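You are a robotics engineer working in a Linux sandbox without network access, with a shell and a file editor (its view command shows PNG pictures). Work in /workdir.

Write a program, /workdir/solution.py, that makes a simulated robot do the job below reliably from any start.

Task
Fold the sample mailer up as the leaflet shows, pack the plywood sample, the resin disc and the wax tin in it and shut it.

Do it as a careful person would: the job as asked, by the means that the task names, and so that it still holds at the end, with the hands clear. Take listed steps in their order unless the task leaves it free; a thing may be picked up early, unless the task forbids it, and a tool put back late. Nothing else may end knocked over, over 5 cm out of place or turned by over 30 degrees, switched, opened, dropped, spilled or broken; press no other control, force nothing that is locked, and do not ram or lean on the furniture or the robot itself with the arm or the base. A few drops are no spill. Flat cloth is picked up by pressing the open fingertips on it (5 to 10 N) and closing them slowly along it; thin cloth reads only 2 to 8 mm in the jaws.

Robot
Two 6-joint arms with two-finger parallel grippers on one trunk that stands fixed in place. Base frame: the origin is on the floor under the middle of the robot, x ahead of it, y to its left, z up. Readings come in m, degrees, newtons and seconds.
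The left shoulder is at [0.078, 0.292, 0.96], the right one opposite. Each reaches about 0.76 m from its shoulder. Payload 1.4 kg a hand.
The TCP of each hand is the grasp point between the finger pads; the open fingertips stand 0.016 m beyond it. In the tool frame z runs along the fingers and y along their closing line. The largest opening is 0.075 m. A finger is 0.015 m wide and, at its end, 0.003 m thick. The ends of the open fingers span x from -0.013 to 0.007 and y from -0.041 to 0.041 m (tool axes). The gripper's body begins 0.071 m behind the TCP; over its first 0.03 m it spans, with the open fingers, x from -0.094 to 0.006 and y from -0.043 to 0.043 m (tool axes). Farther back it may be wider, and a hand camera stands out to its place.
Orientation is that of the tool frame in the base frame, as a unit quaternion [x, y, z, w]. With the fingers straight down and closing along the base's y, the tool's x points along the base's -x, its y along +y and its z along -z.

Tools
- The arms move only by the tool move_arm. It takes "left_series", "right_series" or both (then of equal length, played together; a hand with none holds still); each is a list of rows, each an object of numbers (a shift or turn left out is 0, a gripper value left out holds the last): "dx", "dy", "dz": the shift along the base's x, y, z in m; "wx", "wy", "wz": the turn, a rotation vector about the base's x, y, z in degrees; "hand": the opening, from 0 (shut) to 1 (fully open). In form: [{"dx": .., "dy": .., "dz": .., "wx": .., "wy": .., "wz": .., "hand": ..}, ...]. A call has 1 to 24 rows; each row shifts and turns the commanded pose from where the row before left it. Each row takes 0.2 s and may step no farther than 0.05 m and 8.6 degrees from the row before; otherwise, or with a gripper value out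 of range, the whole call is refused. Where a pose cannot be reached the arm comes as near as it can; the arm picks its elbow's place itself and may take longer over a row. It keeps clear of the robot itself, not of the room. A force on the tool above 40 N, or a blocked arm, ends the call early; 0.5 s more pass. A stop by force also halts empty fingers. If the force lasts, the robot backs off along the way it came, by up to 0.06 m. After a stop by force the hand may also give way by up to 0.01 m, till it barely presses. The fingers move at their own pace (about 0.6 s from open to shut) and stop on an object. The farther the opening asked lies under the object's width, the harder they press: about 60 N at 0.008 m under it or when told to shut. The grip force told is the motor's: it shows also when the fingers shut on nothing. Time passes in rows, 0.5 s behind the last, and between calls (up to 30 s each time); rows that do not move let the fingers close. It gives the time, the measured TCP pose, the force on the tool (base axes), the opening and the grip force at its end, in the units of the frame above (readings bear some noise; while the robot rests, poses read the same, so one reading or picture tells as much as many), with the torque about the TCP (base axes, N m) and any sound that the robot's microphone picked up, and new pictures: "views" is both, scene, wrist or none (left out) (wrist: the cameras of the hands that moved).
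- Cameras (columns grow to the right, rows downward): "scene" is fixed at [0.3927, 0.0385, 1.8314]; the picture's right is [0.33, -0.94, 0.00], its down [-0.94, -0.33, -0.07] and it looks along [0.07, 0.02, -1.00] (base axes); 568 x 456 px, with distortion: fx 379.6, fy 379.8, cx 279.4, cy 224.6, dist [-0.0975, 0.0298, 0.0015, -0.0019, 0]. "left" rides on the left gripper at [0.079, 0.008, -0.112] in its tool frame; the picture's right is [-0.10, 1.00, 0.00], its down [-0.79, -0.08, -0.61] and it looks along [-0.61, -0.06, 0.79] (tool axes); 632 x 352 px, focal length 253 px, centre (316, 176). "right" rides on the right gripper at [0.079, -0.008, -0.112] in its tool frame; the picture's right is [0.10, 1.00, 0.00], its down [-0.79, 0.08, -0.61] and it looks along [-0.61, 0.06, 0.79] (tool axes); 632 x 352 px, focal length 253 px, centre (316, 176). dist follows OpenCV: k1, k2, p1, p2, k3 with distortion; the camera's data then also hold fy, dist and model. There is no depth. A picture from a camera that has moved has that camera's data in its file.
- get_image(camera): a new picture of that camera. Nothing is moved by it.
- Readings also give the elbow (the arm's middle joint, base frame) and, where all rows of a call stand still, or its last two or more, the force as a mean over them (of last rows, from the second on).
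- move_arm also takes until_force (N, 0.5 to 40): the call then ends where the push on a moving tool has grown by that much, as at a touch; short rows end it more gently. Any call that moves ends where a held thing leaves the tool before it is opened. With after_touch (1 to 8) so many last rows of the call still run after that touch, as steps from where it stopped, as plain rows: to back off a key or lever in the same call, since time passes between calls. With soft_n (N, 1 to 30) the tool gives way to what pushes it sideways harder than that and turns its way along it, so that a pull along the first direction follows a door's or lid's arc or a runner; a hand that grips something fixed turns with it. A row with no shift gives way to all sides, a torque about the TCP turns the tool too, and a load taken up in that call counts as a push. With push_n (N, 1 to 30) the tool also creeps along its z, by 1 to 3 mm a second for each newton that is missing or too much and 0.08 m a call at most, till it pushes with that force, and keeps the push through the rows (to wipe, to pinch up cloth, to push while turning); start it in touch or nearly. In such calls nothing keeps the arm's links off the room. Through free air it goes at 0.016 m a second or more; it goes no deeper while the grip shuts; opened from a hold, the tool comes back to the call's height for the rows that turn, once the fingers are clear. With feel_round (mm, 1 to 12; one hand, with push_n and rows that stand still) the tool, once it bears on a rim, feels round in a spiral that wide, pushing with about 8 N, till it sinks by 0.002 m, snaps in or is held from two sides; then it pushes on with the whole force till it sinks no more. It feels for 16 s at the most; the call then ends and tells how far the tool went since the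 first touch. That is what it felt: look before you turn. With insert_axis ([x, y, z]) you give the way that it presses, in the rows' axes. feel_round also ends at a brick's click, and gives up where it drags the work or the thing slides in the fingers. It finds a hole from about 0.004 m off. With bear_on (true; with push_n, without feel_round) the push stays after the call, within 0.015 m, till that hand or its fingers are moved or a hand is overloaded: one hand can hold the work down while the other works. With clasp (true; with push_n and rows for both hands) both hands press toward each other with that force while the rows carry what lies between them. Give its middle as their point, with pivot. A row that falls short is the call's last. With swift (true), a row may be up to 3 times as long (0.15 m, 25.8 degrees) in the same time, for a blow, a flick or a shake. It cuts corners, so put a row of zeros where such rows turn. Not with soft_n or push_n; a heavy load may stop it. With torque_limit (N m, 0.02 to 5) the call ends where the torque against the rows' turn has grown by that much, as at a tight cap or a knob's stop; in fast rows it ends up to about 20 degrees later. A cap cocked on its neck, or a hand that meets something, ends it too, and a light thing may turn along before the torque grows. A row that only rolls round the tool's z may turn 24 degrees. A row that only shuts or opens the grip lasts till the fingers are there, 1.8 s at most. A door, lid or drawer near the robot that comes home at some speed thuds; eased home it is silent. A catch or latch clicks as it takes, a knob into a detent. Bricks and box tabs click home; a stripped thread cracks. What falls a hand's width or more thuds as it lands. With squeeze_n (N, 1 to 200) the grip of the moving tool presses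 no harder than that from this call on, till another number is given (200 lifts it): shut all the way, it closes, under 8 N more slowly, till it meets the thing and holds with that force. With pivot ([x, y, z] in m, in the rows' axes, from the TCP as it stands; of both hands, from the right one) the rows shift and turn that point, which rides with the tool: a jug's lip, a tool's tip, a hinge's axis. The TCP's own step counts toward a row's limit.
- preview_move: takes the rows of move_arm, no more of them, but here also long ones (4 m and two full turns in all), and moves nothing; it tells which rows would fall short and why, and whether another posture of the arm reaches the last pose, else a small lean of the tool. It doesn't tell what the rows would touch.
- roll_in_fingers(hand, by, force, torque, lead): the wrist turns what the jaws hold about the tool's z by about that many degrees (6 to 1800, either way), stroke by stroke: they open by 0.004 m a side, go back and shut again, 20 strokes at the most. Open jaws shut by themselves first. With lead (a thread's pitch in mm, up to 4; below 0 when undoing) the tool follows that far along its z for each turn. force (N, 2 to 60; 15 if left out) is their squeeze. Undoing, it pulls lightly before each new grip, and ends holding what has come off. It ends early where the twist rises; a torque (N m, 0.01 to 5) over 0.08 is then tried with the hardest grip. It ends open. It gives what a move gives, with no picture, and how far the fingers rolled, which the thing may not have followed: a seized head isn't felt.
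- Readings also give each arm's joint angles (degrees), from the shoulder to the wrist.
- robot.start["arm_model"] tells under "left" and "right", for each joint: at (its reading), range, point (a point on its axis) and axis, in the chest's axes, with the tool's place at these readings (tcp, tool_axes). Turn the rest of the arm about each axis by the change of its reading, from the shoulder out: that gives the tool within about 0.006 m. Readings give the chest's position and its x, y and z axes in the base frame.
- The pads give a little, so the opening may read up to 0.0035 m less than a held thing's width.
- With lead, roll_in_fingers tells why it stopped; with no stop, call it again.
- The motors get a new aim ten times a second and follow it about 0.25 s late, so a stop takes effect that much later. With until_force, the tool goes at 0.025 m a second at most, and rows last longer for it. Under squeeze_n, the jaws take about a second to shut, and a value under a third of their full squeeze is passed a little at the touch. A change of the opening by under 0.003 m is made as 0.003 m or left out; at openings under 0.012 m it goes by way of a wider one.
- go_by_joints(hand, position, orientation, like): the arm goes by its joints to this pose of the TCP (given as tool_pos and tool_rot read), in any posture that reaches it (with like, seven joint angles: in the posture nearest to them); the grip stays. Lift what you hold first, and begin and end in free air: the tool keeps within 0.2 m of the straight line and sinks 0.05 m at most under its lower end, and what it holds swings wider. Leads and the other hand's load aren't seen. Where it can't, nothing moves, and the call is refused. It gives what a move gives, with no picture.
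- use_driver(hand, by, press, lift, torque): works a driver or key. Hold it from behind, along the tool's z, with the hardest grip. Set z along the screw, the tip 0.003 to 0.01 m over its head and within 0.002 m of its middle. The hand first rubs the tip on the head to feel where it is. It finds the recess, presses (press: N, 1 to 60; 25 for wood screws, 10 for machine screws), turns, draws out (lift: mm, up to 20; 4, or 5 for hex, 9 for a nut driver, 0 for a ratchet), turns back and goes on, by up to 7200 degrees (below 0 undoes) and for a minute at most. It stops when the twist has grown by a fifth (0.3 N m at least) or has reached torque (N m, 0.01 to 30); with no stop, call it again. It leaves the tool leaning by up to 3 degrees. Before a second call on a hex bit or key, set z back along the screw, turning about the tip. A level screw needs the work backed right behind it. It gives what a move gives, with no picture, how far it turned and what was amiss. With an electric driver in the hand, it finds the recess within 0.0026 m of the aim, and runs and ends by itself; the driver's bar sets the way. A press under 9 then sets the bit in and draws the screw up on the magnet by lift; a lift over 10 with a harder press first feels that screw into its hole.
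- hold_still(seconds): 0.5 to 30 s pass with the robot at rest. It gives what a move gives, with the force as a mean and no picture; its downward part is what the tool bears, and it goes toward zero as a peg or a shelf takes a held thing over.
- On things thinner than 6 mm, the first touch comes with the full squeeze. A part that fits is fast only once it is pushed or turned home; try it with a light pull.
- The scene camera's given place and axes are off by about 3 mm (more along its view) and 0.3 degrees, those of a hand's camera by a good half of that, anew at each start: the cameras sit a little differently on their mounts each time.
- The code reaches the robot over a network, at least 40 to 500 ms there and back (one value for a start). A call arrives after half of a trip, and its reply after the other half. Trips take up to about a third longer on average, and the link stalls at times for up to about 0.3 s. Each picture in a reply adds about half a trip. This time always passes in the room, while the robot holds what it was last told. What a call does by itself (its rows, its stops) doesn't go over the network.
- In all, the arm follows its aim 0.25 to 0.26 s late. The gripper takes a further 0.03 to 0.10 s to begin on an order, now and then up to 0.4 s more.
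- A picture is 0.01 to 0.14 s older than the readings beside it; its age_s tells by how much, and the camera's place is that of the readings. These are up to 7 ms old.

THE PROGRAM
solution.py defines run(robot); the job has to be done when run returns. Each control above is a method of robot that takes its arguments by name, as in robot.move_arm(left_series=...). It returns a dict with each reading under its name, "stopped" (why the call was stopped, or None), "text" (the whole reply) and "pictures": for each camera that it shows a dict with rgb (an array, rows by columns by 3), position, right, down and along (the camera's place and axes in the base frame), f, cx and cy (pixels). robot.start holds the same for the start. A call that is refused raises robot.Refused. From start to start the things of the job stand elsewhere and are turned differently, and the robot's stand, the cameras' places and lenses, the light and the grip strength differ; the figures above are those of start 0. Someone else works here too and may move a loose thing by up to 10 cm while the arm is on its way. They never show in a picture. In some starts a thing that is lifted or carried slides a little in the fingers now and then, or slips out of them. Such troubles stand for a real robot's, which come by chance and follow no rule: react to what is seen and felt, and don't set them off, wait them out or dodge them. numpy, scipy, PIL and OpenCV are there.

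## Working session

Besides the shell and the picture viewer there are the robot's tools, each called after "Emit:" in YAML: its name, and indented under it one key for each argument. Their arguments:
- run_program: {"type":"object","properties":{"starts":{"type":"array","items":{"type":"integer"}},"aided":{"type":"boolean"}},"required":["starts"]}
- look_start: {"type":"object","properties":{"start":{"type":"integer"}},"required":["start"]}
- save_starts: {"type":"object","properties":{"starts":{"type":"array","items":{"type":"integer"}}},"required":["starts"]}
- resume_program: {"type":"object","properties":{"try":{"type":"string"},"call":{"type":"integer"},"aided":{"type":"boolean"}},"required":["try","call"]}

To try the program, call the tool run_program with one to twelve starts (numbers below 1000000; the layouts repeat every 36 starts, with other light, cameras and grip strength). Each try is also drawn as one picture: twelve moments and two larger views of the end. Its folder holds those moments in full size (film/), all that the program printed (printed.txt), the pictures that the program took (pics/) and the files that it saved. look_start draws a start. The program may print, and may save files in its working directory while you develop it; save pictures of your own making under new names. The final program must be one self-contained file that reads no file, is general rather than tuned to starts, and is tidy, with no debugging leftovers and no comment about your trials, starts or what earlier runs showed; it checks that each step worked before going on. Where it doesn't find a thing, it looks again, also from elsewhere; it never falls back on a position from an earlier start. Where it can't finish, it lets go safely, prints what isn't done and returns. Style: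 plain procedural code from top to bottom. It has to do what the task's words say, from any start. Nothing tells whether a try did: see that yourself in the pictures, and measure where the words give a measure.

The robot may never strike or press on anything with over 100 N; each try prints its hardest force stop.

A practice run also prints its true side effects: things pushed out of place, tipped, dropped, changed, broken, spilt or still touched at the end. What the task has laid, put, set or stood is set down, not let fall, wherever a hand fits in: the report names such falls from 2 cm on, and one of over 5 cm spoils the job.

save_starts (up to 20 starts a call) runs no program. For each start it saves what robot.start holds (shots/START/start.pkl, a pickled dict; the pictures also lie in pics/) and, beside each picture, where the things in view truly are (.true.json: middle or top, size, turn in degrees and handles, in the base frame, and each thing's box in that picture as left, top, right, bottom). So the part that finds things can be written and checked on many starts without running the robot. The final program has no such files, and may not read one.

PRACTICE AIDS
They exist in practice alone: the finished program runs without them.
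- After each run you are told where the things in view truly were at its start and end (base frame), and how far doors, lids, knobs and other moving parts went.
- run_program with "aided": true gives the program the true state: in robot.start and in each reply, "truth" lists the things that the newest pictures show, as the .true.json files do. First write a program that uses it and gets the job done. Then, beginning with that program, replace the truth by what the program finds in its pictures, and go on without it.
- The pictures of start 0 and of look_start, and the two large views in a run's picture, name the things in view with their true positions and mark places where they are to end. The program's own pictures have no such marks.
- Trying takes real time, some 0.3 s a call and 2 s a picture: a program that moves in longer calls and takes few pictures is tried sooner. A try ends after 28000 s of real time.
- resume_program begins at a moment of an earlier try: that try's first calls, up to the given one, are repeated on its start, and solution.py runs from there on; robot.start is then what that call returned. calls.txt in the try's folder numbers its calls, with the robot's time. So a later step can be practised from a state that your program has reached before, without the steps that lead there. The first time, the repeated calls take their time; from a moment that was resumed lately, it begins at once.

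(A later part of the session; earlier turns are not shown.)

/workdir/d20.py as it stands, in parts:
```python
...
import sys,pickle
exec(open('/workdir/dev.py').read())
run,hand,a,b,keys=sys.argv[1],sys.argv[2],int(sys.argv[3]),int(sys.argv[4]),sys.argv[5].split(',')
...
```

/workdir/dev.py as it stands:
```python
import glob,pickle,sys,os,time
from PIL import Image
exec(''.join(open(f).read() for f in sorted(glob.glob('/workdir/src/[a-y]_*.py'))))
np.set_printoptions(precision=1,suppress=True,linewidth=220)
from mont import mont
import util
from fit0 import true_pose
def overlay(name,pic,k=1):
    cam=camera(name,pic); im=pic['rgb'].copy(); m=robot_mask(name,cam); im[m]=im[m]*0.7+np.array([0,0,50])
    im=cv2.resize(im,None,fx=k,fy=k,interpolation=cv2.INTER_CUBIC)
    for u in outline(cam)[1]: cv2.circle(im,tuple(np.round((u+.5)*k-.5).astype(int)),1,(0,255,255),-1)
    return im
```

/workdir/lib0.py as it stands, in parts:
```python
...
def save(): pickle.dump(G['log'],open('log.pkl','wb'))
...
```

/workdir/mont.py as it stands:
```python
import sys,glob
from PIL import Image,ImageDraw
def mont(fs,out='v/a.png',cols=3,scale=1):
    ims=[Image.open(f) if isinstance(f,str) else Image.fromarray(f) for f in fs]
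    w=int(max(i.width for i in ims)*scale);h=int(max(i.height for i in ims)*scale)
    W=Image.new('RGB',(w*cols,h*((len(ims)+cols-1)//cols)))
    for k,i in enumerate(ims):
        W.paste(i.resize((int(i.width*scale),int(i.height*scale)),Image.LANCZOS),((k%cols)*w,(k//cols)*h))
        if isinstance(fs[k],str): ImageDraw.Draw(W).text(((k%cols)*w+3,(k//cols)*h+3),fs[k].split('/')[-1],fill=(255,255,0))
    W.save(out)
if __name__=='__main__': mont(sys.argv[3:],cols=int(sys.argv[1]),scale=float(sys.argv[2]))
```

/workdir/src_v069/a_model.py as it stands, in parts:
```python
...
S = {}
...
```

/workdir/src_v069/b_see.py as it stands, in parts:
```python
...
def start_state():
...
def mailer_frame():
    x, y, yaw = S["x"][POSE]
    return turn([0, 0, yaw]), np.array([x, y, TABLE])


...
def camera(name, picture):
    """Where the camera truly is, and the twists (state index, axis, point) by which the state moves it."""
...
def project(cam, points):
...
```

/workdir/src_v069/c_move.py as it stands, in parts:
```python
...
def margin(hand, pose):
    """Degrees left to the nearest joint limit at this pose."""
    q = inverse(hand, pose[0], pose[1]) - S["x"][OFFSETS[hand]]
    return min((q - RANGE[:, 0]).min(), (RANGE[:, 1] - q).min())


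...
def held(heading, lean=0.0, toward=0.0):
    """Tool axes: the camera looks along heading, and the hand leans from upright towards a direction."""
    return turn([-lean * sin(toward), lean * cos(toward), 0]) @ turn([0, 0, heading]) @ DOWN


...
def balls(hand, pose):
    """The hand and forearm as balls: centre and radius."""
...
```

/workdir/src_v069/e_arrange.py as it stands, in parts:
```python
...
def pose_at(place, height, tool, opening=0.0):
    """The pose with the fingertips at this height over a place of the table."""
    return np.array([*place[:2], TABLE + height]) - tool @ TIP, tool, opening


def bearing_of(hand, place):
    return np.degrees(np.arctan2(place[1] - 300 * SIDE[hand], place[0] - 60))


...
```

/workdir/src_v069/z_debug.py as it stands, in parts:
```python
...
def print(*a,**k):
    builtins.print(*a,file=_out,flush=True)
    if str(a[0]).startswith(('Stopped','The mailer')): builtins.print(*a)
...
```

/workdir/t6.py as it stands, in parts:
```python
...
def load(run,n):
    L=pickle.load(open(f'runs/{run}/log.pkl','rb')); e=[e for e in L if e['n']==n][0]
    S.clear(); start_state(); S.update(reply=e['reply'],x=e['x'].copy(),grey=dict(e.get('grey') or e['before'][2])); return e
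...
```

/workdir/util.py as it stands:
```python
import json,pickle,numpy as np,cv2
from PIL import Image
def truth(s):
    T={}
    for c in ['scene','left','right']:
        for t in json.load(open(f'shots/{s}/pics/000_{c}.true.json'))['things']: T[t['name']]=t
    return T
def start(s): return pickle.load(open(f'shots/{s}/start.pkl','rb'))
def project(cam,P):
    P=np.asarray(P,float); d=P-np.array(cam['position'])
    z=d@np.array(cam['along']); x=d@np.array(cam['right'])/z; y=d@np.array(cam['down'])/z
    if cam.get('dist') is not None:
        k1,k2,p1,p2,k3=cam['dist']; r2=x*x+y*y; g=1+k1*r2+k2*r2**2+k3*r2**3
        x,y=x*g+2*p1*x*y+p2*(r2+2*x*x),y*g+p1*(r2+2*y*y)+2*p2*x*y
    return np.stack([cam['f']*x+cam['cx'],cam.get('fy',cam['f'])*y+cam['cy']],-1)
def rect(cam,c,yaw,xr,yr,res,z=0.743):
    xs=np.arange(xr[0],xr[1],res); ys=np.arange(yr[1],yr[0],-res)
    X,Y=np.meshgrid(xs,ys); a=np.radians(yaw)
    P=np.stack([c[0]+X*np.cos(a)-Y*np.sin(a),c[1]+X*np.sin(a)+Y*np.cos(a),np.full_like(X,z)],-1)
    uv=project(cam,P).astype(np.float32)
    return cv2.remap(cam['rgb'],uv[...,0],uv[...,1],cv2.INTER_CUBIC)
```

```bash
cd /workdir && cat > d21.py <<'E'
# d21.py RUN N... : overlays of logged pictures (state before use | after)
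import sys,pickle
exec(open('/workdir/dev.py').read())
start_state(); L=pickle.load(open(f'/workdir/runs/{sys.argv[1]}/log.pkl','rb')); ims=[]; seen=set()
for l in L:
    if l['n'] in map(int,sys.argv[2:]) and 'share' in l and (l['n'],l['name']) not in seen:
        seen.add((l['n'],l['name'])); S.update(x=l['x'],reply=l['reply'],grey=l['before'][2]); im=overlay(l['name'],l['picture'])
        if l['name']=='scene':
            c=project(camera('scene',l['picture']),mailer_frame()[1]).astype(int); im=cv2.resize(im[max(0,c[1]-66):c[1]+66,max(0,c[0]-118):c[0]+119],(632,352),interpolation=cv2.INTER_CUBIC)
        cv2.putText(im,f"{l['n']} {l['name']} {l['share']:.2f}",(5,20),0,0.6,(255,255,0),2); ims.append(im)
while len(ims)%3: ims.append(ims[0]*0)
Image.fromarray(np.vstack([np.hstack(ims[i:i+3]) for i in range(0,len(ims),3)])).save('/workdir/v/a.png')
E
python3 d21.py 069_start71 798 826 && cp v/a.png v/b.png; python3 d21.py 069_start42 742 712; cat > d22.py <<'E'
import pickle,glob,re,numpy as np
for d in sorted(glob.glob('/workdir/runs/06[79]_start*')):
    txt=open(d+'/debug.txt').read(); M={m[0]:m for m in pickle.load(open(d+'/moves.pkl','rb'))}
    for n,h in re.findall(r'#(\d+) \S+ behind (\w)',txt):
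        hand='left' if h=='L' else 'right'; out=[]
        for k in range(int(n)+1,int(n)+7):
            T={t['name']:t.get('now') for t in M[k][2].get('truth') or []} if k in M else {}
            out.append('%3.0f/%2.0f'%(T.get(f'sample mailer {hand} lid wing',np.nan),T.get('sample mailer lid',np.nan)))
        print(d[-11:],h,*out)
E
python3 d22.py
```

```text
/067_start0 L  24/nan  37/nan  61/nan  95/ 1 123/-1 140/-2
/067_start0 R   7/nan  12/nan  22/nan 101/nan 123/ 1 140/ 0
067_start12 L  33/nan  45/nan  67/nan  95/ 1 107/ 0 123/ 4
067_start12 R   9/nan  32/nan  66/nan  97/ 1 114/ 0 123/ 1
067_start12 L  92/nan  92/nan  92/ 0  98/ 0 117/ 0 138/ 4
067_start12 R  93/nan  93/nan  93/ 1  98/ 1 113/ 1 135/ 6
067_start15 L  26/nan  40/nan  64/nan  96/ 1 120/-1 139/-1
067_start15 R   4/ 1  11/ 7  49/ 9 102/ 0 125/-1 141/-2
067_start21 L  56/nan  56/nan  74/ 2  97/ 2 114/ 3 122/ 5
067_start21 R  10/11  38/nan  72/ 5  97/ 3 106/-0 112/ 3
067_start21 L 100/nan 100/nan 100/ 3 102/ 3 119/ 3 131/ 5
067_start21 R  78/nan  78/nan  78/ 3  98/ 3 113/ 2 122/ 4
067_start24 L  25/-1  38/ 2  63/ 3  96/ 1 121/-1 141/-2
067_start24 R   6/ 2  11/ 7  51/10  98/ 1 120/-0 139/-2
067_start27 L  31/nan  45/nan  68/nan  99/ 4 114/ 4 122/ 4
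067_start27 R   9/nan  30/nan  74/ 6 100/ 4 114/ 3 121/ 5
067_start27 L  95/nan  95/nan  95/ 4 100/ 4 119/ 4 140/ 6
067_start27 R  94/nan  94/nan  94/ 4 100/ 4 119/ 4 141/ 6
/067_start3 L  22/-1  39/ 2  64/ 4  97/ 1 122/-1 139/-1
/067_start3 R   6/ 2  12/ 7  51/ 8  98/ 1 121/-1 140/-1
067_start30 L  22/nan  37/nan  62/nan  97/ 1 122/-1 142/-2
067_start30 R   7/nan  11/nan  49/nan  99/nan 122/-1 139/-1
/067_start5 L  21/-1  38/ 1  62/ 3  97/ 1 124/-1 144/-2
/067_start5 R   7/nan  13/nan  54/nan 100/nan 123/-1 136/-2
/067_start7 L  21/nan  37/nan  62/nan  99/ 1 121/-1 139/-2
/067_start7 R   6/nan  12/nan  43/nan 100/nan 121/-1 140/-2
069_start37 L  16/nan  33/nan  58/nan  97/ 1 123/-1 141/-2
069_start37 R   7/nan  12/nan  54/nan 101/nan 122/-1 139/-1
069_start38 L  16/nan  29/nan  58/nan  97/ 1 124/-1 144/-2
069_start38 R   7/nan  13/nan  51/nan  99/nan 122/-1 140/-1
069_start40 L  16/nan  32/nan  57/nan  98/ 3 128/ 1 147/ 0
069_start40 R   6/nan  12/nan  46/nan 102/nan 127/ 1 144/ 0
069_start42 L  18/nan  35/nan  60/nan  99/ 1 123/-1 141/-2
069_start42 R   7/nan  12/nan  55/nan  99/ 1 124/-1 140/-2
069_start44 L  17/nan  34/nan  58/nan  98/ 1 123/-1 142/-2
069_start44 R   7/nan  13/nan  68/nan 106/nan 124/-0 139/-1
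069_start46 L  15/nan  31/nan  58/nan  97/ 4 122/ 2 143/ 1
069_start46 R   6/nan  13/nan  53/nan 103/ 4 124/ 2 140/ 2
069_start49 L  18/nan  34/nan  59/nan  97/ 1 121/-1 141/-1
069_start49 R   6/nan  12/nan  44/nan 102/ 1 122/-1 140/-2
069_start50 L  13/nan  32/nan  55/nan  97/ 3 124/ 1 144/-0
069_start50 R   6/nan  13/nan  20/16 103/ 3 124/ 3 140/ 2
069_start53 L  15/nan  33/nan  61/nan  96/ 1 123/-1 140/-2
069_start53 R   8/nan  13/nan  42/nan  97/nan 120/-1 138/-1
069_start55 L  19/-0  37/ 2  60/ 4  97/ 1 123/-1 141/-2
069_start55 R   7/nan  12/nan  53/nan 101/ 1 124/-1 139/-2
069_start71 L  21/nan  34/nan  58/nan  96/ 3 123/ 1 139/ 1
069_start71 R   5/nan  11/ 8  19/15  21/22   8/23  12/23
```

View /workdir/v/b.png

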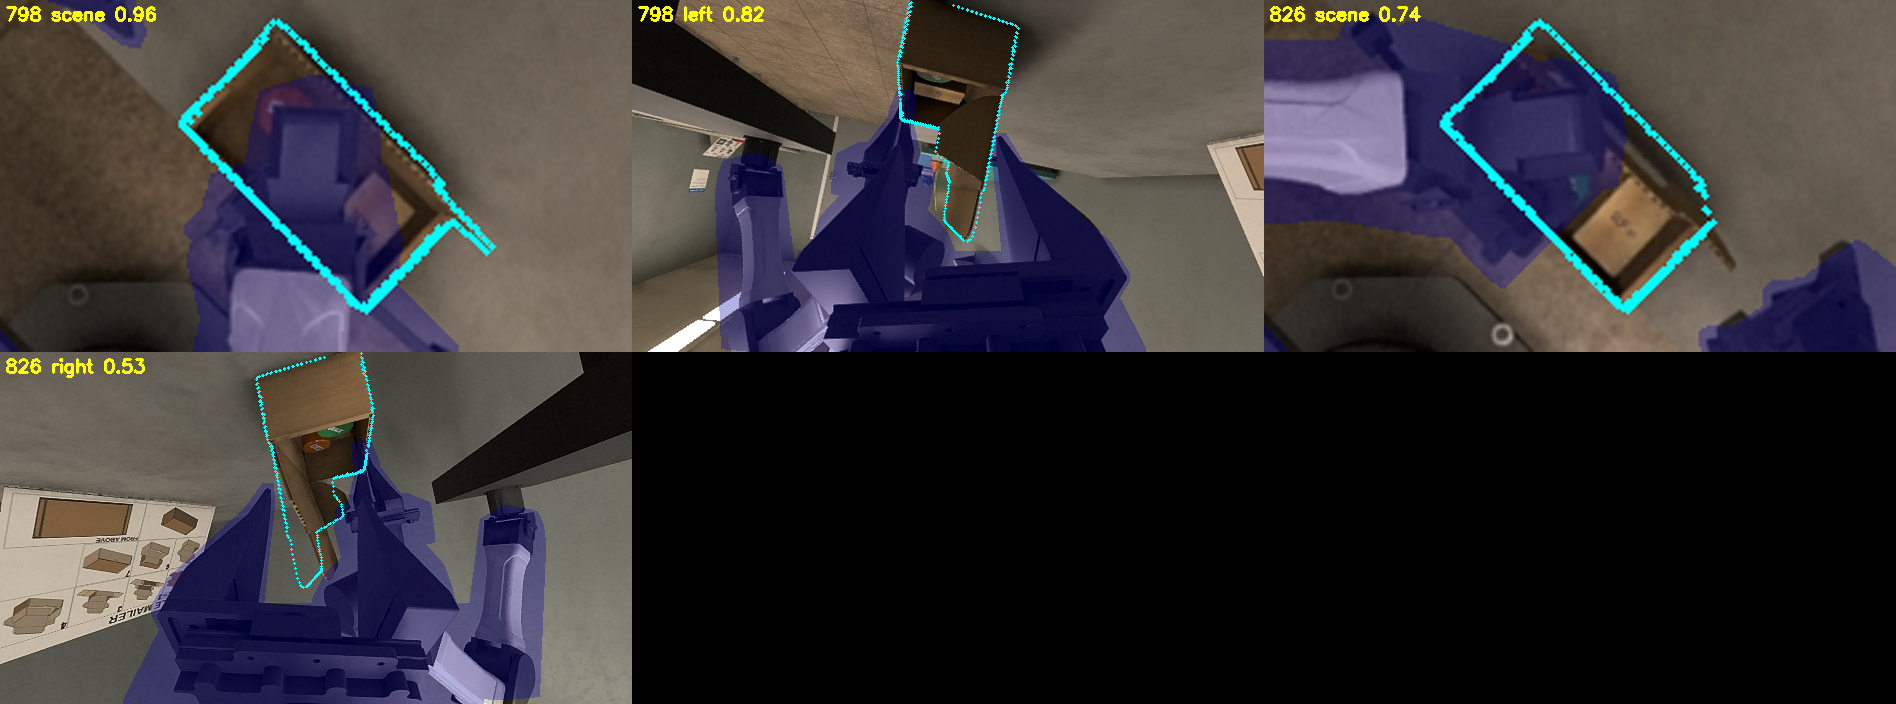

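View /workdir/v/a.png

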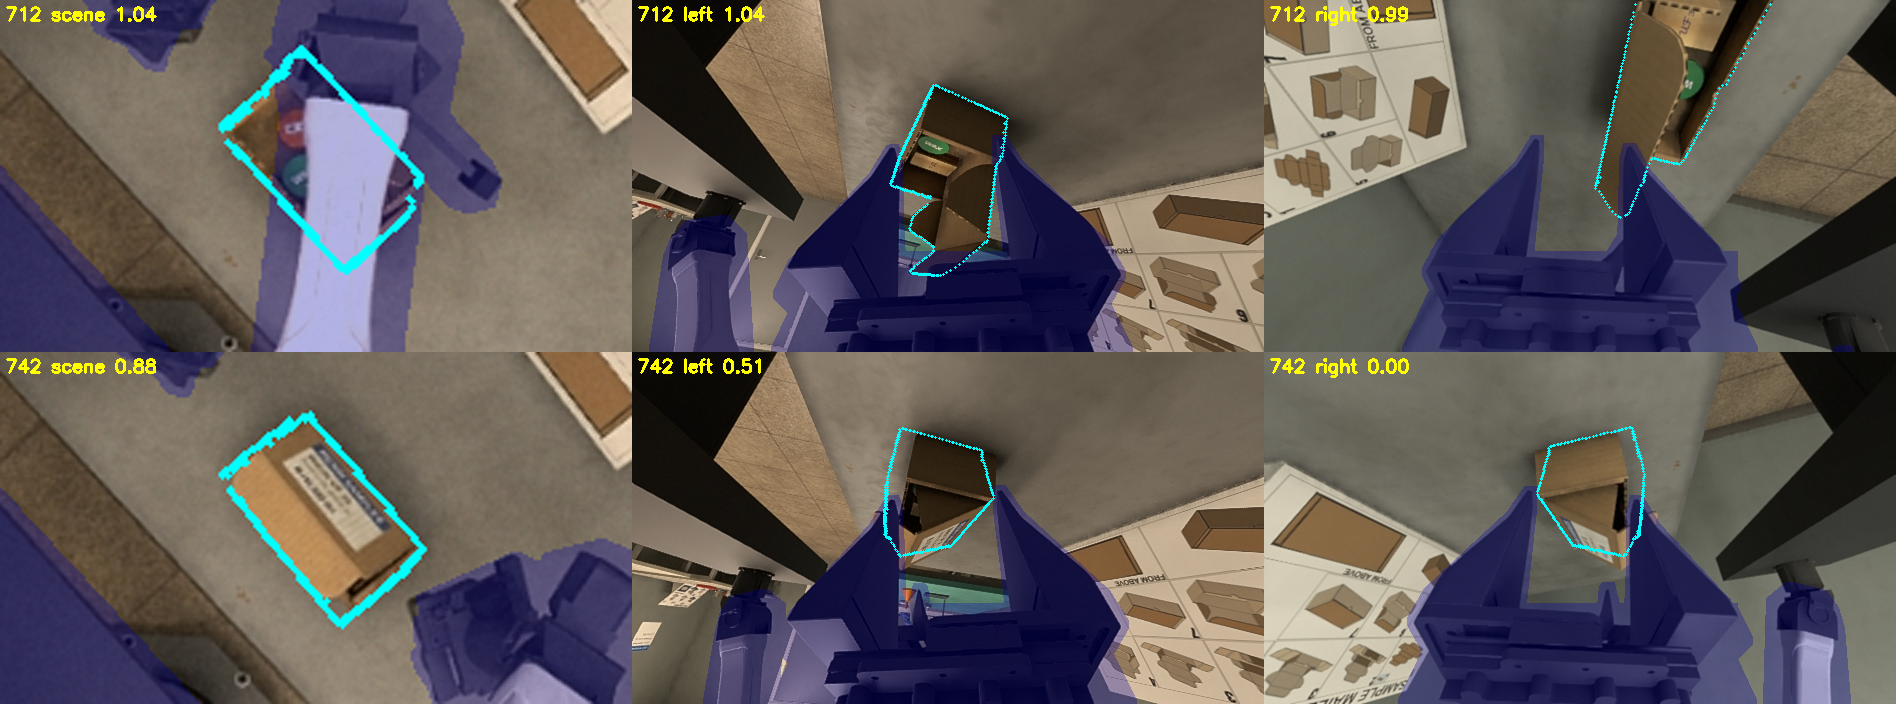

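```bash
cd /workdir && cat > t12.py <<'E'
exec(open('/workdir/dev.py').read())
start_state()
def chest(hand,pose):
    wrist = balls(hand, pose)[:12]
    beyond = np.maximum(0, np.c_[wrist[:, 0] - 168, abs(wrist[:, 1]) - 400, abs(wrist[:, 2] - 885) - 35])
    return (np.linalg.norm(beyond, axis=1) - wrist[:, 3]).min()
for place in ((214,306),(200,306),(205,200),(205,400),(205,100)):
    print(place); b=bearing_of('left',place)
    for lean in (0,-15,-28,-40,15):
        print('  ',lean,*['%d:%d/%d'%(a,*np.min([[margin('left',p),chest('left',p)] for p in [pose_at(place,h,held(b-a,lean,b-a+180)) for h in (0,65)]],0)) for a in (-90,-60,-30,0,30,60,90,110)])
    for lean in (15,28):
        print('  out',lean,*['%d:%d/%d'%(a,*np.min([[margin('left',p),chest('left',p)] for p in [pose_at(place,h,held(b-a,lean,b)) for h in (0,65)]],0)) for a in (-90,-60,-30,0,30,60,90,110)])
E
python3 t12.py; grep -E "see wax|parked wax|lifted wax" runs/067_start27/debug.txt runs/065_start27/debug.txt| cut -c1-160; grep -E "squeezed|dragged|open fr|click|locked" runs/069_start53/debug.txt | cut -c1-170;  grep -E "squeezed|dragged|open fr|click|locked" runs/069_start44/debug.txt | cut -c1-170
```

```text
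(214, 306)
   0 -90:13/-8 -60:18/-11 -30:21/-22 0:22/-22 30:21/-22 60:18/-17 90:13/-5 110:10/-26
   -15 -90:19/-9 -60:29/5 -30:35/-9 0:37/-15 30:35/-11 60:29/2 90:19/-4 110:11/-30
   -28 -90:27/-8 -60:38/21 -30:33/19 0:31/18 30:33/19 60:38/21 90:27/-3 110:16/-36
   -40 -90:34/-9 -60:31/33 -30:23/46 0:21/51 30:23/48 60:31/38 90:34/-2 110:23/-44
   15 -90:12/-7 -60:10/-22 -30:8/-22 0:7/-22 30:8/-22 60:10/-22 90:12/-6 110:6/-17
  out 15 -90:28/17 -60:33/24 -30:36/-4 0:37/-15 30:36/-7 60:33/18 90:28/21 110:20/1
  out 28 -90:30/40 -60:30/49 -30:31/29 0:31/18 30:31/26 60:30/49 90:30/44 110:17/26
(200, 306)
   0 -90:10/-22 -60:15/-22 -30:18/-22 0:19/-22 30:18/-22 60:15/-22 90:10/-19 110:7/-30
   -15 -90:16/-23 -60:26/-8 -30:31/-22 0:34/-22 30:31/-22 60:26/-11 90:16/-18 110:9/-40
   -28 -90:24/-22 -60:36/7 -30:34/5 0:32/4 30:34/5 60:36/7 90:24/-17 110:15/-45
   -40 -90:32/-23 -60:32/19 -30:25/32 0:23/37 30:25/34 60:32/24 90:32/-16 110:22/-45
   15 -90:9/-21 -60:7/-22 -30:5/-22 0:4/-22 30:5/-22 60:7/-22 90:9/-20 110:6/-30
  out 15 -90:24/3 -60:29/10 -30:32/-18 0:34/-22 30:32/-21 60:29/4 90:24/7 110:21/-12
  out 28 -90:31/26 -60:32/37 -30:32/15 0:32/4 30:32/12 60:32/36 90:31/30 110:18/12
(205, 200)
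   0 -90:18/-22 -60:23/-22 -30:26/-22 0:27/-22 30:26/-18 60:23/-20 90:18/-33 110:14/-44
   -15 -90:23/-7 -60:34/-20 -30:40/-22 0:39/-17 30:40/-2 60:34/-22 90:23/-45 110:15/-45
   -28 -90:31/12 -60:37/10 -30:30/9 0:28/10 30:30/12 60:37/-23 90:31/-45 110:20/-45
   -40 -90:38/30 -60:29/39 -30:20/42 0:18/37 30:20/21 60:29/-21 90:38/-45 110:26/-45
   15 -90:17/-22 -60:14/-22 -30:13/-22 0:12/-22 30:13/-22 60:14/-18 90:17/-30 110:6/-30
  out 15 -90:33/0 -60:38/-22 -30:39/-22 0:39/-17 30:39/12 60:38/0 90:33/-28 110:19/-30
  out 28 -90:28/23 -60:28/0 -30:28/-3 0:28/10 30:28/34 60:28/16 90:28/-9 110:16/-19
(205, 400)
   0 -90:18/-21 -60:23/-6 -30:26/-18 0:27/-22 30:26/-22 60:23/-1 90:18/0 110:14/-8
   -15 -90:23/-4 -60:34/15 -30:40/-2 0:39/-17 30:40/-22 60:34/-4 90:23/13 110:15/-2
   -28 -90:31/9 -60:37/15 -30:30/12 0:28/10 30:30/9 60:37/10 90:31/12 110:20/2
   -40 -90:38/9 -60:29/22 -30:20/32 0:18/39 30:20/42 60:29/39 90:38/30 110:26/5
   15 -90:17/-8 -60:14/-14 -30:13/-22 0:12/-22 30:13/-22 60:14/-10 90:17/-14 110:6/-15
  out 15 -90:33/5 -60:38/18 -30:39/12 0:39/-17 30:39/-7 60:38/31 90:33/22 110:19/13
  out 28 -90:28/27 -60:28/36 -30:28/40 0:28/10 30:28/16 60:28/42 90:28/40 110:16/32
(205, 100)
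   0 -90:34/-22 -60:40/-22 -30:44/-22 0:45/-22 30:44/-12 60:40/-30 90:34/-44 110:18/-44
   -15 -90:39/-17 -60:41/-22 -30:35/-21 0:33/-8 30:35/-10 60:41/-44 90:39/-45 110:29/-45
   -28 -90:45/10 -60:31/9 -30:22/10 0:18/12 30:22/-8 60:31/-45 90:45/-45 110:32/-45
   -40 -90:40/36 -60:21/42 -30:9/39 0:5/30 30:9/-6 60:21/-45 90:40/-45 110:36/-45
   15 -90:27/-22 -60:31/-22 -30:29/-22 0:28/-22 30:29/-15 60:31/-29 90:27/-30 110:6/-30
  out 15 -90:34/-22 -60:34/-22 -30:33/-22 0:33/-8 30:33/2 60:34/-26 90:34/-30 110:16/-30
  out 28 -90:20/-10 -60:19/-22 -30:19/-13 0:18/12 30:19/14 60:19/-14 90:20/-30 110:14/-30
runs/067_start27/debug.txt:#21 18s/49 see wax tin 0.84 [215. 307.   0.] was [219. 306.   0.] grasp -58 -28  M[358.  69. 741.] 104 t0
runs/067_start27/debug.txt:#25 24s/60 lifted wax tin at 7.1 L [-268.7   76.    34.8] F[ 0.9 -1.2 -2.4] o46  M[358.  69. 741.] 104 t0
runs/067_start27/debug.txt:#35 36s/85 parked wax tin [330 410  90] L [-337.9  -60.5   57.9] F[ 2.6 -0.1 -2.6] o69  M[358.  69. 741.] 104 t0
runs/067_start27/debug.txt:#753 921s/1875 see wax tin 0.72 [330. 407.   0.] was [330. 410.  90.] grasp -38 25 LFE=89.4 LBE=89.2 LW=30.9 LO=89.5 LT=89.4 LI=89.8 
runs/067_start27/debug.txt:#755 923s/1878 see wax tin 0.72 [330. 407.   0.] was [330. 407.   0.] grasp -38 25 LBE=89.2 LW=30.9 LO=89.5 LT=89.4 LI=89.8 RFE=89.4 
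runs/067_start27/debug.txt:#759 929s/1885 lifted wax tin at 7.0 L [401.9 -81.8  34.5] F[ 0.2 -0.9 -4.8] o46 LBE=89.2 LW=30.9 LO=89.5 LT=89.4 LI=89.8 RFE=89.4 RB
runs/065_start27/debug.txt:#21 19s/42 see wax tin 0.83 [215. 308.   0.] was [219. 306.   0.] grasp (np.float64(-57.83892051177363), -28)  M[358.  69. 741.] 104 
runs/065_start27/debug.txt:#24 24s/50 lifted wax tin L [-265.1   74.7   33.9] F[ 1.6 -1.1 -2.5] o46  M[358.  69. 741.] 104 t0
runs/065_start27/debug.txt:#31 32s/64 parked wax tin (np.int64(330), 410, 90) L [-337.   -60.9   57.7] F[ 0.9 -0.7 -2.5] o67  M[358.  69. 741.] 104 t0
runs/065_start27/debug.txt:#718 889s/1533 see wax tin 0.71 [328. 408.   0.] was [330. 410.  90.] grasp (np.float64(-37.83365417791754), 25) LBE=89.2 LW=31.2 LO=
runs/065_start27/debug.txt:#720 891s/1535 see wax tin 0.70 [328. 408.   0.] was [328. 408.   0.] grasp (np.float64(-38.051300916473025), 25) LBE=89.2 LW=31.2 LO
runs/065_start27/debug.txt:#723 896s/1542 lifted wax tin L [ 404.2 -100.6   35. ] F[ 1.2 -0.4 -2. ] o46 LBE=89.2 LW=31.2 LO=89.5 LT=87.5 LI=91.8 RFE=89.4 RBE=89
#511 squeezed fr=83.2 bk=81.0 O=90.0 T=68.2 I=111.9 tab x=91.90 z=2.66 open 8.4 grip 51 F[ 4.8 -3.7  0.2] tip [93.8  3.6 14.5]
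   !! 517 ['heard: click']
#517 dragged 17 fr=83.3 bk=81.0 O=90.4 T=80.4 I=100.0 tab x=91.81 z=1.21 open 8.8 grip 34 F[-10.6   2.   28.5] tip [96.   2.2 22.9]
#524 dragged 17 fr=88.4 bk=88.2 O=90.0 T=94.5 I=86.0 tab x=91.84 z=-0.44 open 9.2 grip 16 F[-7.6  1.3 18.6] tip [95.   5.8 16.8]
#526 open fr=88.4 bk=88.1 O=89.5 T=94.5 I=84.7 tab x=90.48 z=-0.37 open 30.4 grip 0 F[-0.7 -0.4 -4.2] tip [95.7  2.  22.3]
#532 607s/1026 locked ['left'] lid=-1.4 LFE=89.4 LBE=89.4 LW=14.5 LO=89.5 LT=94.5 LI=84.7 RFE=95.2 RBE=87.8 RW=-1.4 RO=0.4 RT=0.6 M[415.  -2. 741.] -85 t0
#594 squeezed fr=88.6 bk=88.0 O=90.1 T=68.9 I=111.2 tab x=91.86 z=2.57 open 8.4 grip 51 F[-2.2 -2.2  0. ] tip [92.9  0.9 12.3]
#600 dragged 17 fr=88.6 bk=88.0 O=90.4 T=79.3 I=101.1 tab x=91.83 z=1.34 open 9.0 grip 34 F[-13.2  -4.   30.8] tip [95.5 -2.4 19.3]
   !! 601 ['heard: click']
#605 dragged 17 fr=89.2 bk=88.4 O=90.4 T=81.4 I=99.0 tab x=91.79 z=1.09 open 8.8 grip 32 F[-11.   -4.   28.7] tip [94.9 -2.6 24.8]
#607 open fr=89.3 bk=88.4 O=89.6 T=81.9 I=97.3 tab x=90.54 z=1.13 open 29.8 grip 0 F[-2.  -0.7  0.9] tip [91.8 -1.7 27.4]
#613 696s/1202 locked ['left', 'right'] lid=-1.4 flap=1.2 LFE=89.4 LBE=89.4 LW=14.5 LO=89.5 LT=94.7 LI=84.6 RFE=89.4 RBE=89.4 RW=-1.3 RO=89.6 RT=81.9 RI=97.3 M[421.  -5. 
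#511 squeezed fr=83.0 bk=80.8 O=90.0 T=68.7 I=111.4 tab x=91.87 z=2.61 open 8.5 grip 54 F[ 3.7 -2.9  0.7] tip [92.4  0.8 14. ]
#516 dragged 17 fr=83.0 bk=80.8 O=90.4 T=70.6 I=109.5 tab x=91.79 z=2.35 open 8.8 grip 35 F[-12.1   3.1  27.4] tip [94.1 -2.3 26.8]
   !! 521 ['heard: click']
#523 dragged 17 fr=87.2 bk=85.0 O=90.4 T=89.5 I=91.0 tab x=91.82 z=0.12 open 9.5 grip 19 F[-10.    2.2  23.3] tip [93.5  3.5 17.6]
#530 dragged 17 fr=88.2 bk=88.1 O=90.4 T=93.9 I=86.5 tab x=91.74 z=-0.41 open 9.5 grip 16 F[-8.4  2.4 22.2] tip [93.3  3.7 17.5]
#532 open fr=88.3 bk=88.1 O=89.5 T=93.8 I=85.5 tab x=90.58 z=-0.29 open 30.2 grip 0 F[-0.3 -0.9 -2. ] tip [92.7 -1.7 21.9]
#538 717s/1197 locked ['left'] LFE=89.4 LBE=89.4 LW=15.3 LO=89.5 LT=93.8 LI=85.5 RFE=96.3 RW=-1.4 RT=0.9 M[404.  19. 741.] -88 t0
#612 squeezed fr=88.6 bk=nan O=90.0 T=71.1 I=109.1 tab x=91.88 z=2.34 open 8.5 grip 54 F[0.1 1.9 4.7] tip [95.3  0.3 10.9]
   !! 613 ['heard: click']
#618 dragged 17 fr=89.3 bk=nan O=90.3 T=86.3 I=94.2 tab x=91.84 z=0.51 open 9.0 grip 34 F[-13.2  -3.9  30.9] tip [98.1 -4.1 18.5]
#623 dragged 17 fr=89.4 bk=nan O=90.4 T=88.4 I=92.1 tab x=91.83 z=0.25 open 9.0 grip 32 F[-10.7  -3.8  27.4] tip [96.8 -3.2 24.8]
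#625 open fr=89.4 bk=nan O=89.5 T=88.9 I=90.4 tab x=90.57 z=0.30 open 30.0 grip 0 F[-1.  -1.   0.2] tip [97.4 -3.7 18.2]
#631 836s/1435 locked ['left', 'right'] lid=-1.5 LFE=89.4 LBE=89.4 LW=15.4 LO=89.5 LT=93.9 LI=85.4 RFE=89.5 RBE=89.4 RW=-1.2 RO=89.5 RT=88.9 RI=90.4 M[411.  15. 741.] -88
```

```bash
cd /workdir && python3 - <<'E'
import pickle,glob,re,numpy as np
for d in sorted(glob.glob('/workdir/runs/06[79]_start*')):
    txt=open(d+'/debug.txt').read(); L=pickle.load(open(d+'/log.pkl','rb'))
    def sh(tag): return [' '.join('%.2f'%l['share'] for l in L if l['n']==int(n) and 'share' in l) for n in re.findall(r'#(\d+) \S+ '+tag,txt)]
    print(d[-11:],'shut',sh('shut '),'wing',sh('check \w+ wing'),'trouble',re.findall('TROUBLE (.*)',txt), 'guess',re.findall("guess (\{.*\} \d+)",txt)[:6])
E
```

```text
/067_start0 shut ['1.00 0.93 0.90'] wing ['1.05 0.90', '0.98 0.75'] trouble [] guess []
067_start12 shut [] wing ['1.00 0.95', '0.98 0.97', '0.98 1.00', '0.97 0.98'] trouble ['the flap does not stay bent', 'the flap does not stay bent'] guess ["{'left outer': 20, 'left top': 75, 'left inner': 3} 8651", "{'left outer': 2, 'left top': 88, 'left inner': 5} 7560", "{'left outer': 20, 'left top': 75, 'left inner': 3} 1187"]
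067_start15 shut ['0.99 1.05 0.99'] wing ['1.05 0.82', '1.01 0.90'] trouble [] guess []
067_start18 shut [] wing [] trouble ["a side wall's tab does not click into its slot", "a side wall's tab does not click into its slot"] guess ["{'left outer': 2, 'left top': 88, 'left inner': 5} 6560"]
067_start21 shut [] wing ['1.00 0.99', '0.82 0.95', '0.96 0.94', '1.00 0.97'] trouble ['the flap does not stay bent', 'the flap does not stay bent'] guess []
067_start24 shut ['1.00 1.07 1.02'] wing ['0.95 0.85', '0.91 0.85'] trouble [] guess []
067_start27 shut [] wing ['0.90 0.98', '0.88 0.97', '0.92 0.95', '0.90 0.98'] trouble ['the flap does not stay bent', 'the flap does not stay bent'] guess []
/067_start3 shut ['1.00 1.06 0.99'] wing ['1.10 0.79', '1.03 0.91'] trouble [] guess []
067_start30 shut ['1.01 1.03 1.00'] wing ['1.05 0.96', '0.93 0.81'] trouble [] guess []
067_start35 shut [] wing [] trouble ['the back wall does not lift', 'the front wall does not lift'] guess ["{'back': 0} 38328", "{'back': 0} 35563", "{'back': 0} 34150", "{'front': 10} 682", "{'front': 0} 1013", "{'front': 10} 565"]
/067_start5 shut ['0.92 1.01 0.96'] wing ['1.06 0.95', '1.01 0.79'] trouble [] guess []
/067_start7 shut ['0.99 1.02 0.99'] wing ['1.02 0.97', '0.94 0.73'] trouble [] guess []
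069_start37 shut ['0.99 1.03 1.01'] wing ['0.99 0.86', '1.00 0.85', '0.94 0.81'] trouble [] guess []
069_start38 shut ['1.02 1.03 1.01'] wing ['0.99 0.88', '1.16 1.00', '0.84 0.78'] trouble [] guess []
069_start40 shut ['1.01 1.06 1.06'] wing ['0.89 0.96', '0.98 0.91', '0.92 0.71'] trouble [] guess []
069_start42 shut ['0.88 0.51 0.00'] wing ['1.00 0.88', '1.11 0.93', '0.93 0.84'] trouble [] guess []
069_start44 shut ['1.00 1.06 1.03'] wing ['0.99 0.90', '1.02 0.99', '0.93 0.78'] trouble [] guess []
069_start46 shut ['0.99 1.00 0.97'] wing ['0.91 0.88', '1.00 0.97', '0.96 0.86'] trouble [] guess []
069_start49 shut ['0.97 1.02 1.00'] wing ['1.02 0.94', '1.27 0.93', '1.06 0.80'] trouble [] guess []
069_start50 shut ['1.00 1.01 1.03'] wing ['0.97 0.87', '1.03 0.99', '0.88 0.70'] trouble [] guess []
069_start53 shut ['1.02 1.02 1.03'] wing ['0.92 0.94', '1.03 1.01', '0.72 0.80 0.00 0.00'] trouble [] guess []
069_start55 shut ['0.99 1.04 0.98'] wing ['0.92 0.84', '0.95 0.88', '0.99 0.90'] trouble [] guess []
069_start63 shut [] wing [] trouble ['the wax tin lies out of reach', 'the wax tin lies out of reach'] guess []
069_start71 shut ['0.00 0.00 0.00 0.00 0.00 0.00 1.00 0.00 0.00 1.00 0.90 0.74', '0.00 0.00 0.00 0.00 0.00 0.00 0.00 0.00 0.00', '0.00 0.00 0.00 0.00 0.00 0.00'] wing ['1.00 0.82', '0.96 0.82', '0.74 0.53 0.89 0.56'] trouble [] guess ["{'lid': 20, 'flap': 75} 3892", "{'lid': 10, 'flap': 75} 8444", "{'lid': 80, 'flap': 75} 510"]<stdin>:5: SyntaxWarning: invalid escape sequence '\w'
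<stdin>:5: SyntaxWarning: invalid escape sequence '\{'
```

```bash
cd /workdir && python3 - <<'E'
import pickle,glob,re,numpy as np
for d in sorted(glob.glob('/workdir/runs/069_start*')):
    txt=open(d+'/debug.txt').read(); M={m[0]:m for m in pickle.load(open(d+'/moves.pkl','rb'))}
    for n,sq,T in re.findall(r'#(\d+) dragged (\d+) .*? T=(\S+)',txt):
        n=int(n); h=max(('left','right'),key=lambda h:M[n][2][h+'_grip_force']*(5<M[n][2][h+'_opening']*1000<12))
        k=n
        while M[k-1][1][h][2]==0: k-=1
        print(d[-7:],h[0],sq,'T',T,'pre o%.1f'%(M[k-1][2][h+'_opening']*1000),'|',*['%.0f/%.1f/%.0f'%(M[j][2][h+'_grip_force'],M[j][2][h+'_opening']*1000,M[j][2][h+'_force'][2]) for j in range(k,n+1)])
E
```

```text
start37 l 17 T 94.0 pre o20.3 | 26/8.9/1 26/8.9/15 27/9.0/26 27/9.2/29
start37 l 17 T 94.1 pre o19.9 | 32/9.0/1 32/9.0/18 33/9.0/29
start37 r 17 T 94.0 pre o20.3 | 27/8.9/-0 27/8.9/14 28/9.0/27 29/9.2/31
start37 r 17 T 94.0 pre o19.9 | 16/9.2/-0 16/9.2/14 17/9.5/19 16/9.3/19 16/9.3/18
start38 l 17 T 93.1 pre o20.5 | 18/9.0/0 19/9.0/15 20/9.4/23 22/9.4/24 21/9.4/24
start38 l 17 T 94.0 pre o20.2 | 16/9.4/0 15/9.4/16 16/9.4/20 16/9.4/20 17/9.4/20
start38 r 17 T 94.0 pre o20.5 | 12/9.0/-0 11/9.4/10 12/9.4/16 14/9.4/15 12/9.4/15
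start38 r 17 T 94.0 pre o20.2 | 13/9.4/-0 13/9.4/14 14/9.4/17 13/9.4/16 13/9.4/16
start40 l 17 T 94.0 pre o19.6 | 15/9.0/0 15/9.0/13 17/9.5/22 17/9.5/22 17/9.5/23
start40 l 17 T 94.0 pre o20.4 | 34/9.0/-1 34/9.0/16 34/9.0/28
start40 r 17 T 71.0 pre o20.4 | 35/8.7/0 35/8.7/15 35/8.7/29
start40 r 17 T 94.3 pre o19.6 | 16/9.0/-0 17/9.0/14 18/9.2/23 20/9.5/28
start40 r 17 T 94.2 pre o20.2 | 15/9.2/-1 15/9.2/15 15/9.5/22 16/9.5/22 15/9.2/21
start42 l 17 T 69.8 pre o20.3 | 38/8.6/-0 39/8.6/16 39/8.6/28
start42 l 17 T 94.3 pre o19.6 | 21/8.7/0 21/8.7/16 23/9.1/25 24/9.3/26 24/9.3/27
start42 l 17 T 94.3 pre o19.9 | 36/8.9/-0 35/8.9/14 36/8.9/28
start42 r 17 T 94.1 pre o19.6 | 22/8.9/-0 22/8.9/13 23/9.1/23 23/9.1/26 24/9.3/27
start42 r 17 T 94.3 pre o20.1 | 18/9.1/0 17/9.1/14 18/9.5/21 17/9.1/20 19/9.3/21
start44 l 17 T 70.6 pre o20.5 | 35/8.5/-1 35/8.5/17 35/8.8/27
start44 l 17 T 89.5 pre o19.8 | 17/9.0/2 17/9.0/14 19/9.2/25 20/9.5/25 19/9.5/23
start44 l 17 T 93.9 pre o20.3 | 16/9.2/0 16/9.2/16 17/9.5/22 16/9.5/23 16/9.5/22
start44 r 17 T 86.3 pre o20.5 | 34/9.0/-0 34/9.0/14 34/9.0/25 34/9.0/31
start44 r 17 T 88.4 pre o20.0 | 31/9.0/-1 32/9.0/11 32/9.0/27
start46 l 17 T 70.2 pre o20.4 | 38/8.8/1 36/8.6/16 38/8.6/30
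start46 l 17 T 84.9 pre o19.7 | 20/8.8/0 20/8.8/12 22/9.0/23 24/9.5/28
start46 l 17 T 93.9 pre o20.4 | 15/9.2/0 15/9.2/14 16/9.5/20 16/9.5/20 16/9.5/20
start46 r 17 T 94.0 pre o20.4 | 13/9.0/-1 14/9.2/11 15/9.5/18 16/9.5/21 15/9.2/19
start46 r 17 T 94.1 pre o20.4 | 15/9.2/1 15/9.2/14 16/9.5/20 15/9.2/19 16/9.5/20
start49 l 17 T 79.3 pre o20.5 | 32/8.6/-0 33/8.6/16 34/9.0/27
start49 l 17 T 94.2 pre o19.8 | 13/9.3/0 14/9.3/14 14/9.3/15 14/9.3/16 15/9.3/15
start49 r 17 T 93.3 pre o20.5 | 32/8.6/-0 31/8.6/13 33/9.0/27 34/9.3/30
start49 r 17 T 94.5 pre o19.8 | 17/9.3/0 17/9.3/17 18/9.3/18 17/9.3/18 18/9.3/19
start50 l 17 T 71.2 pre o20.4 | 33/8.7/0 32/8.7/15 33/8.7/29
start50 l 17 T 94.1 pre o19.6 | 16/9.0/-0 17/9.0/14 19/9.5/24 18/9.2/23 19/9.5/22
start50 l 17 T 94.1 pre o20.2 | 13/9.2/0 14/9.2/15 15/9.5/19 14/9.2/18 17/9.2/21
start50 r 17 T 80.3 pre o20.4 | 28/8.7/0 27/8.7/13 29/8.7/25 29/9.0/30
start50 r 17 T 94.0 pre o19.9 | 17/9.2/-0 17/9.2/12 18/9.2/22 17/9.2/22 18/9.5/22
start53 l 17 T 80.4 pre o20.4 | 32/8.6/-0 32/8.6/11 33/8.6/24 34/8.8/28
start53 l 17 T 94.5 pre o19.9 | 16/9.2/-0 16/9.2/13 16/9.5/19 16/9.5/20 16/9.2/19
start53 r 17 T 79.3 pre o20.4 | 33/8.6/-0 32/8.6/13 33/8.6/24 34/9.0/31
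start53 r 17 T 81.4 pre o19.9 | 32/8.8/-0 32/8.8/14 32/8.8/29
start55 l 17 T 79.9 pre o20.4 | 29/8.8/0 29/8.8/16 30/8.8/26 31/8.8/30
start55 l 17 T 94.0 pre o20.0 | 12/9.2/-1 12/9.2/14 13/9.6/18 12/9.6/16 12/9.6/17
start55 r 17 T 94.0 pre o20.4 | 11/9.6/0 12/9.6/13 14/9.2/15 15/9.2/20 16/9.6/21
start55 r 17 T 94.0 pre o20.0 | 17/9.2/-0 17/9.2/14 18/9.6/22 18/9.6/22 17/9.2/22
start71 l 17 T 89.7 pre o20.5 | 12/9.0/0 12/9.4/10 14/9.4/14 13/9.4/14 13/9.4/15
start71 l 17 T 94.0 pre o20.2 | 15/9.4/2 15/9.4/14 17/9.4/17 16/9.4/17 16/9.4/18
start71 r 17 T 74.1 pre o20.2 | 36/8.6/0 36/8.6/12 37/8.6/22 37/8.6/29
start71 r 17 T 94.0 pre o19.8 | 19/9.4/1 18/9.4/12 20/9.4/20 20/9.4/19 19/9.4/20
```

```bash
cd /workdir && cat util.py | head -30; python3 - <<'E'
import util,numpy as np
rows=[]
for s in range(36):
    T=util.truth(s)
    T={t['name']:t for t in T} if isinstance(T,list) else T
    rows.append((s,*[(np.array(T[n]['centre'][:2])*1000).round().astype(int).tolist() if n in T else None for n in('plywood sample','resin disc','wax tin','sample mailer')]))
for r in rows:
    if any(p and (p[0]<275 or p[0]>620) for p in r[1:]) or None in r: print(r)
E
```

```text
import json,pickle,numpy as np,cv2
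from PIL import Image
def truth(s):
    T={}
    for c in ['scene','left','right']:
        for t in json.load(open(f'shots/{s}/pics/000_{c}.true.json'))['things']: T[t['name']]=t
    return T
def start(s): return pickle.load(open(f'shots/{s}/start.pkl','rb'))
def project(cam,P):
    P=np.asarray(P,float); d=P-np.array(cam['position'])
    z=d@np.array(cam['along']); x=d@np.array(cam['right'])/z; y=d@np.array(cam['down'])/z
    if cam.get('dist') is not None:
        k1,k2,p1,p2,k3=cam['dist']; r2=x*x+y*y; g=1+k1*r2+k2*r2**2+k3*r2**3
        x,y=x*g+2*p1*x*y+p2*(r2+2*x*x),y*g+p1*(r2+2*y*y)+2*p2*x*y
    return np.stack([cam['f']*x+cam['cx'],cam.get('fy',cam['f'])*y+cam['cy']],-1)
def rect(cam,c,yaw,xr,yr,res,z=0.743):
    xs=np.arange(xr[0],xr[1],res); ys=np.arange(yr[1],yr[0],-res)
    X,Y=np.meshgrid(xs,ys); a=np.radians(yaw)
    P=np.stack([c[0]+X*np.cos(a)-Y*np.sin(a),c[1]+X*np.sin(a)+Y*np.cos(a),np.full_like(X,z)],-1)
    uv=project(cam,P).astype(np.float32)
    return cv2.remap(cam['rgb'],uv[...,0],uv[...,1],cv2.INTER_CUBIC)
(5, [647, -245], [371, -272], [526, 275], [472, -44])
(11, [373, -242], [564, -9], [357, 343], [270, 80])
(13, [401, -325], [643, -57], [464, 295], [384, 75])
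(14, [258, -121], [347, -128], [319, 360], [392, 31])
(15, [452, -227], [531, -104], [273, 337], [393, 75])
(20, [303, -169], [253, -94], [316, 389], [457, 90])
(21, [468, -105], [535, -206], [272, 456], [375, 155])
(23, [376, -173], [436, -302], [250, 316], [416, 91])
(27, [393, -270], [278, -392], [223, 306], [358, 69])
(28, [400, -311], [256, 12], [319, 415], [559, 89])
(30, [400, -255], [489, -114], [237, 300], [362, 96])
(35, [702, -190], [579, -193], [532, 460], [571, 182])
```

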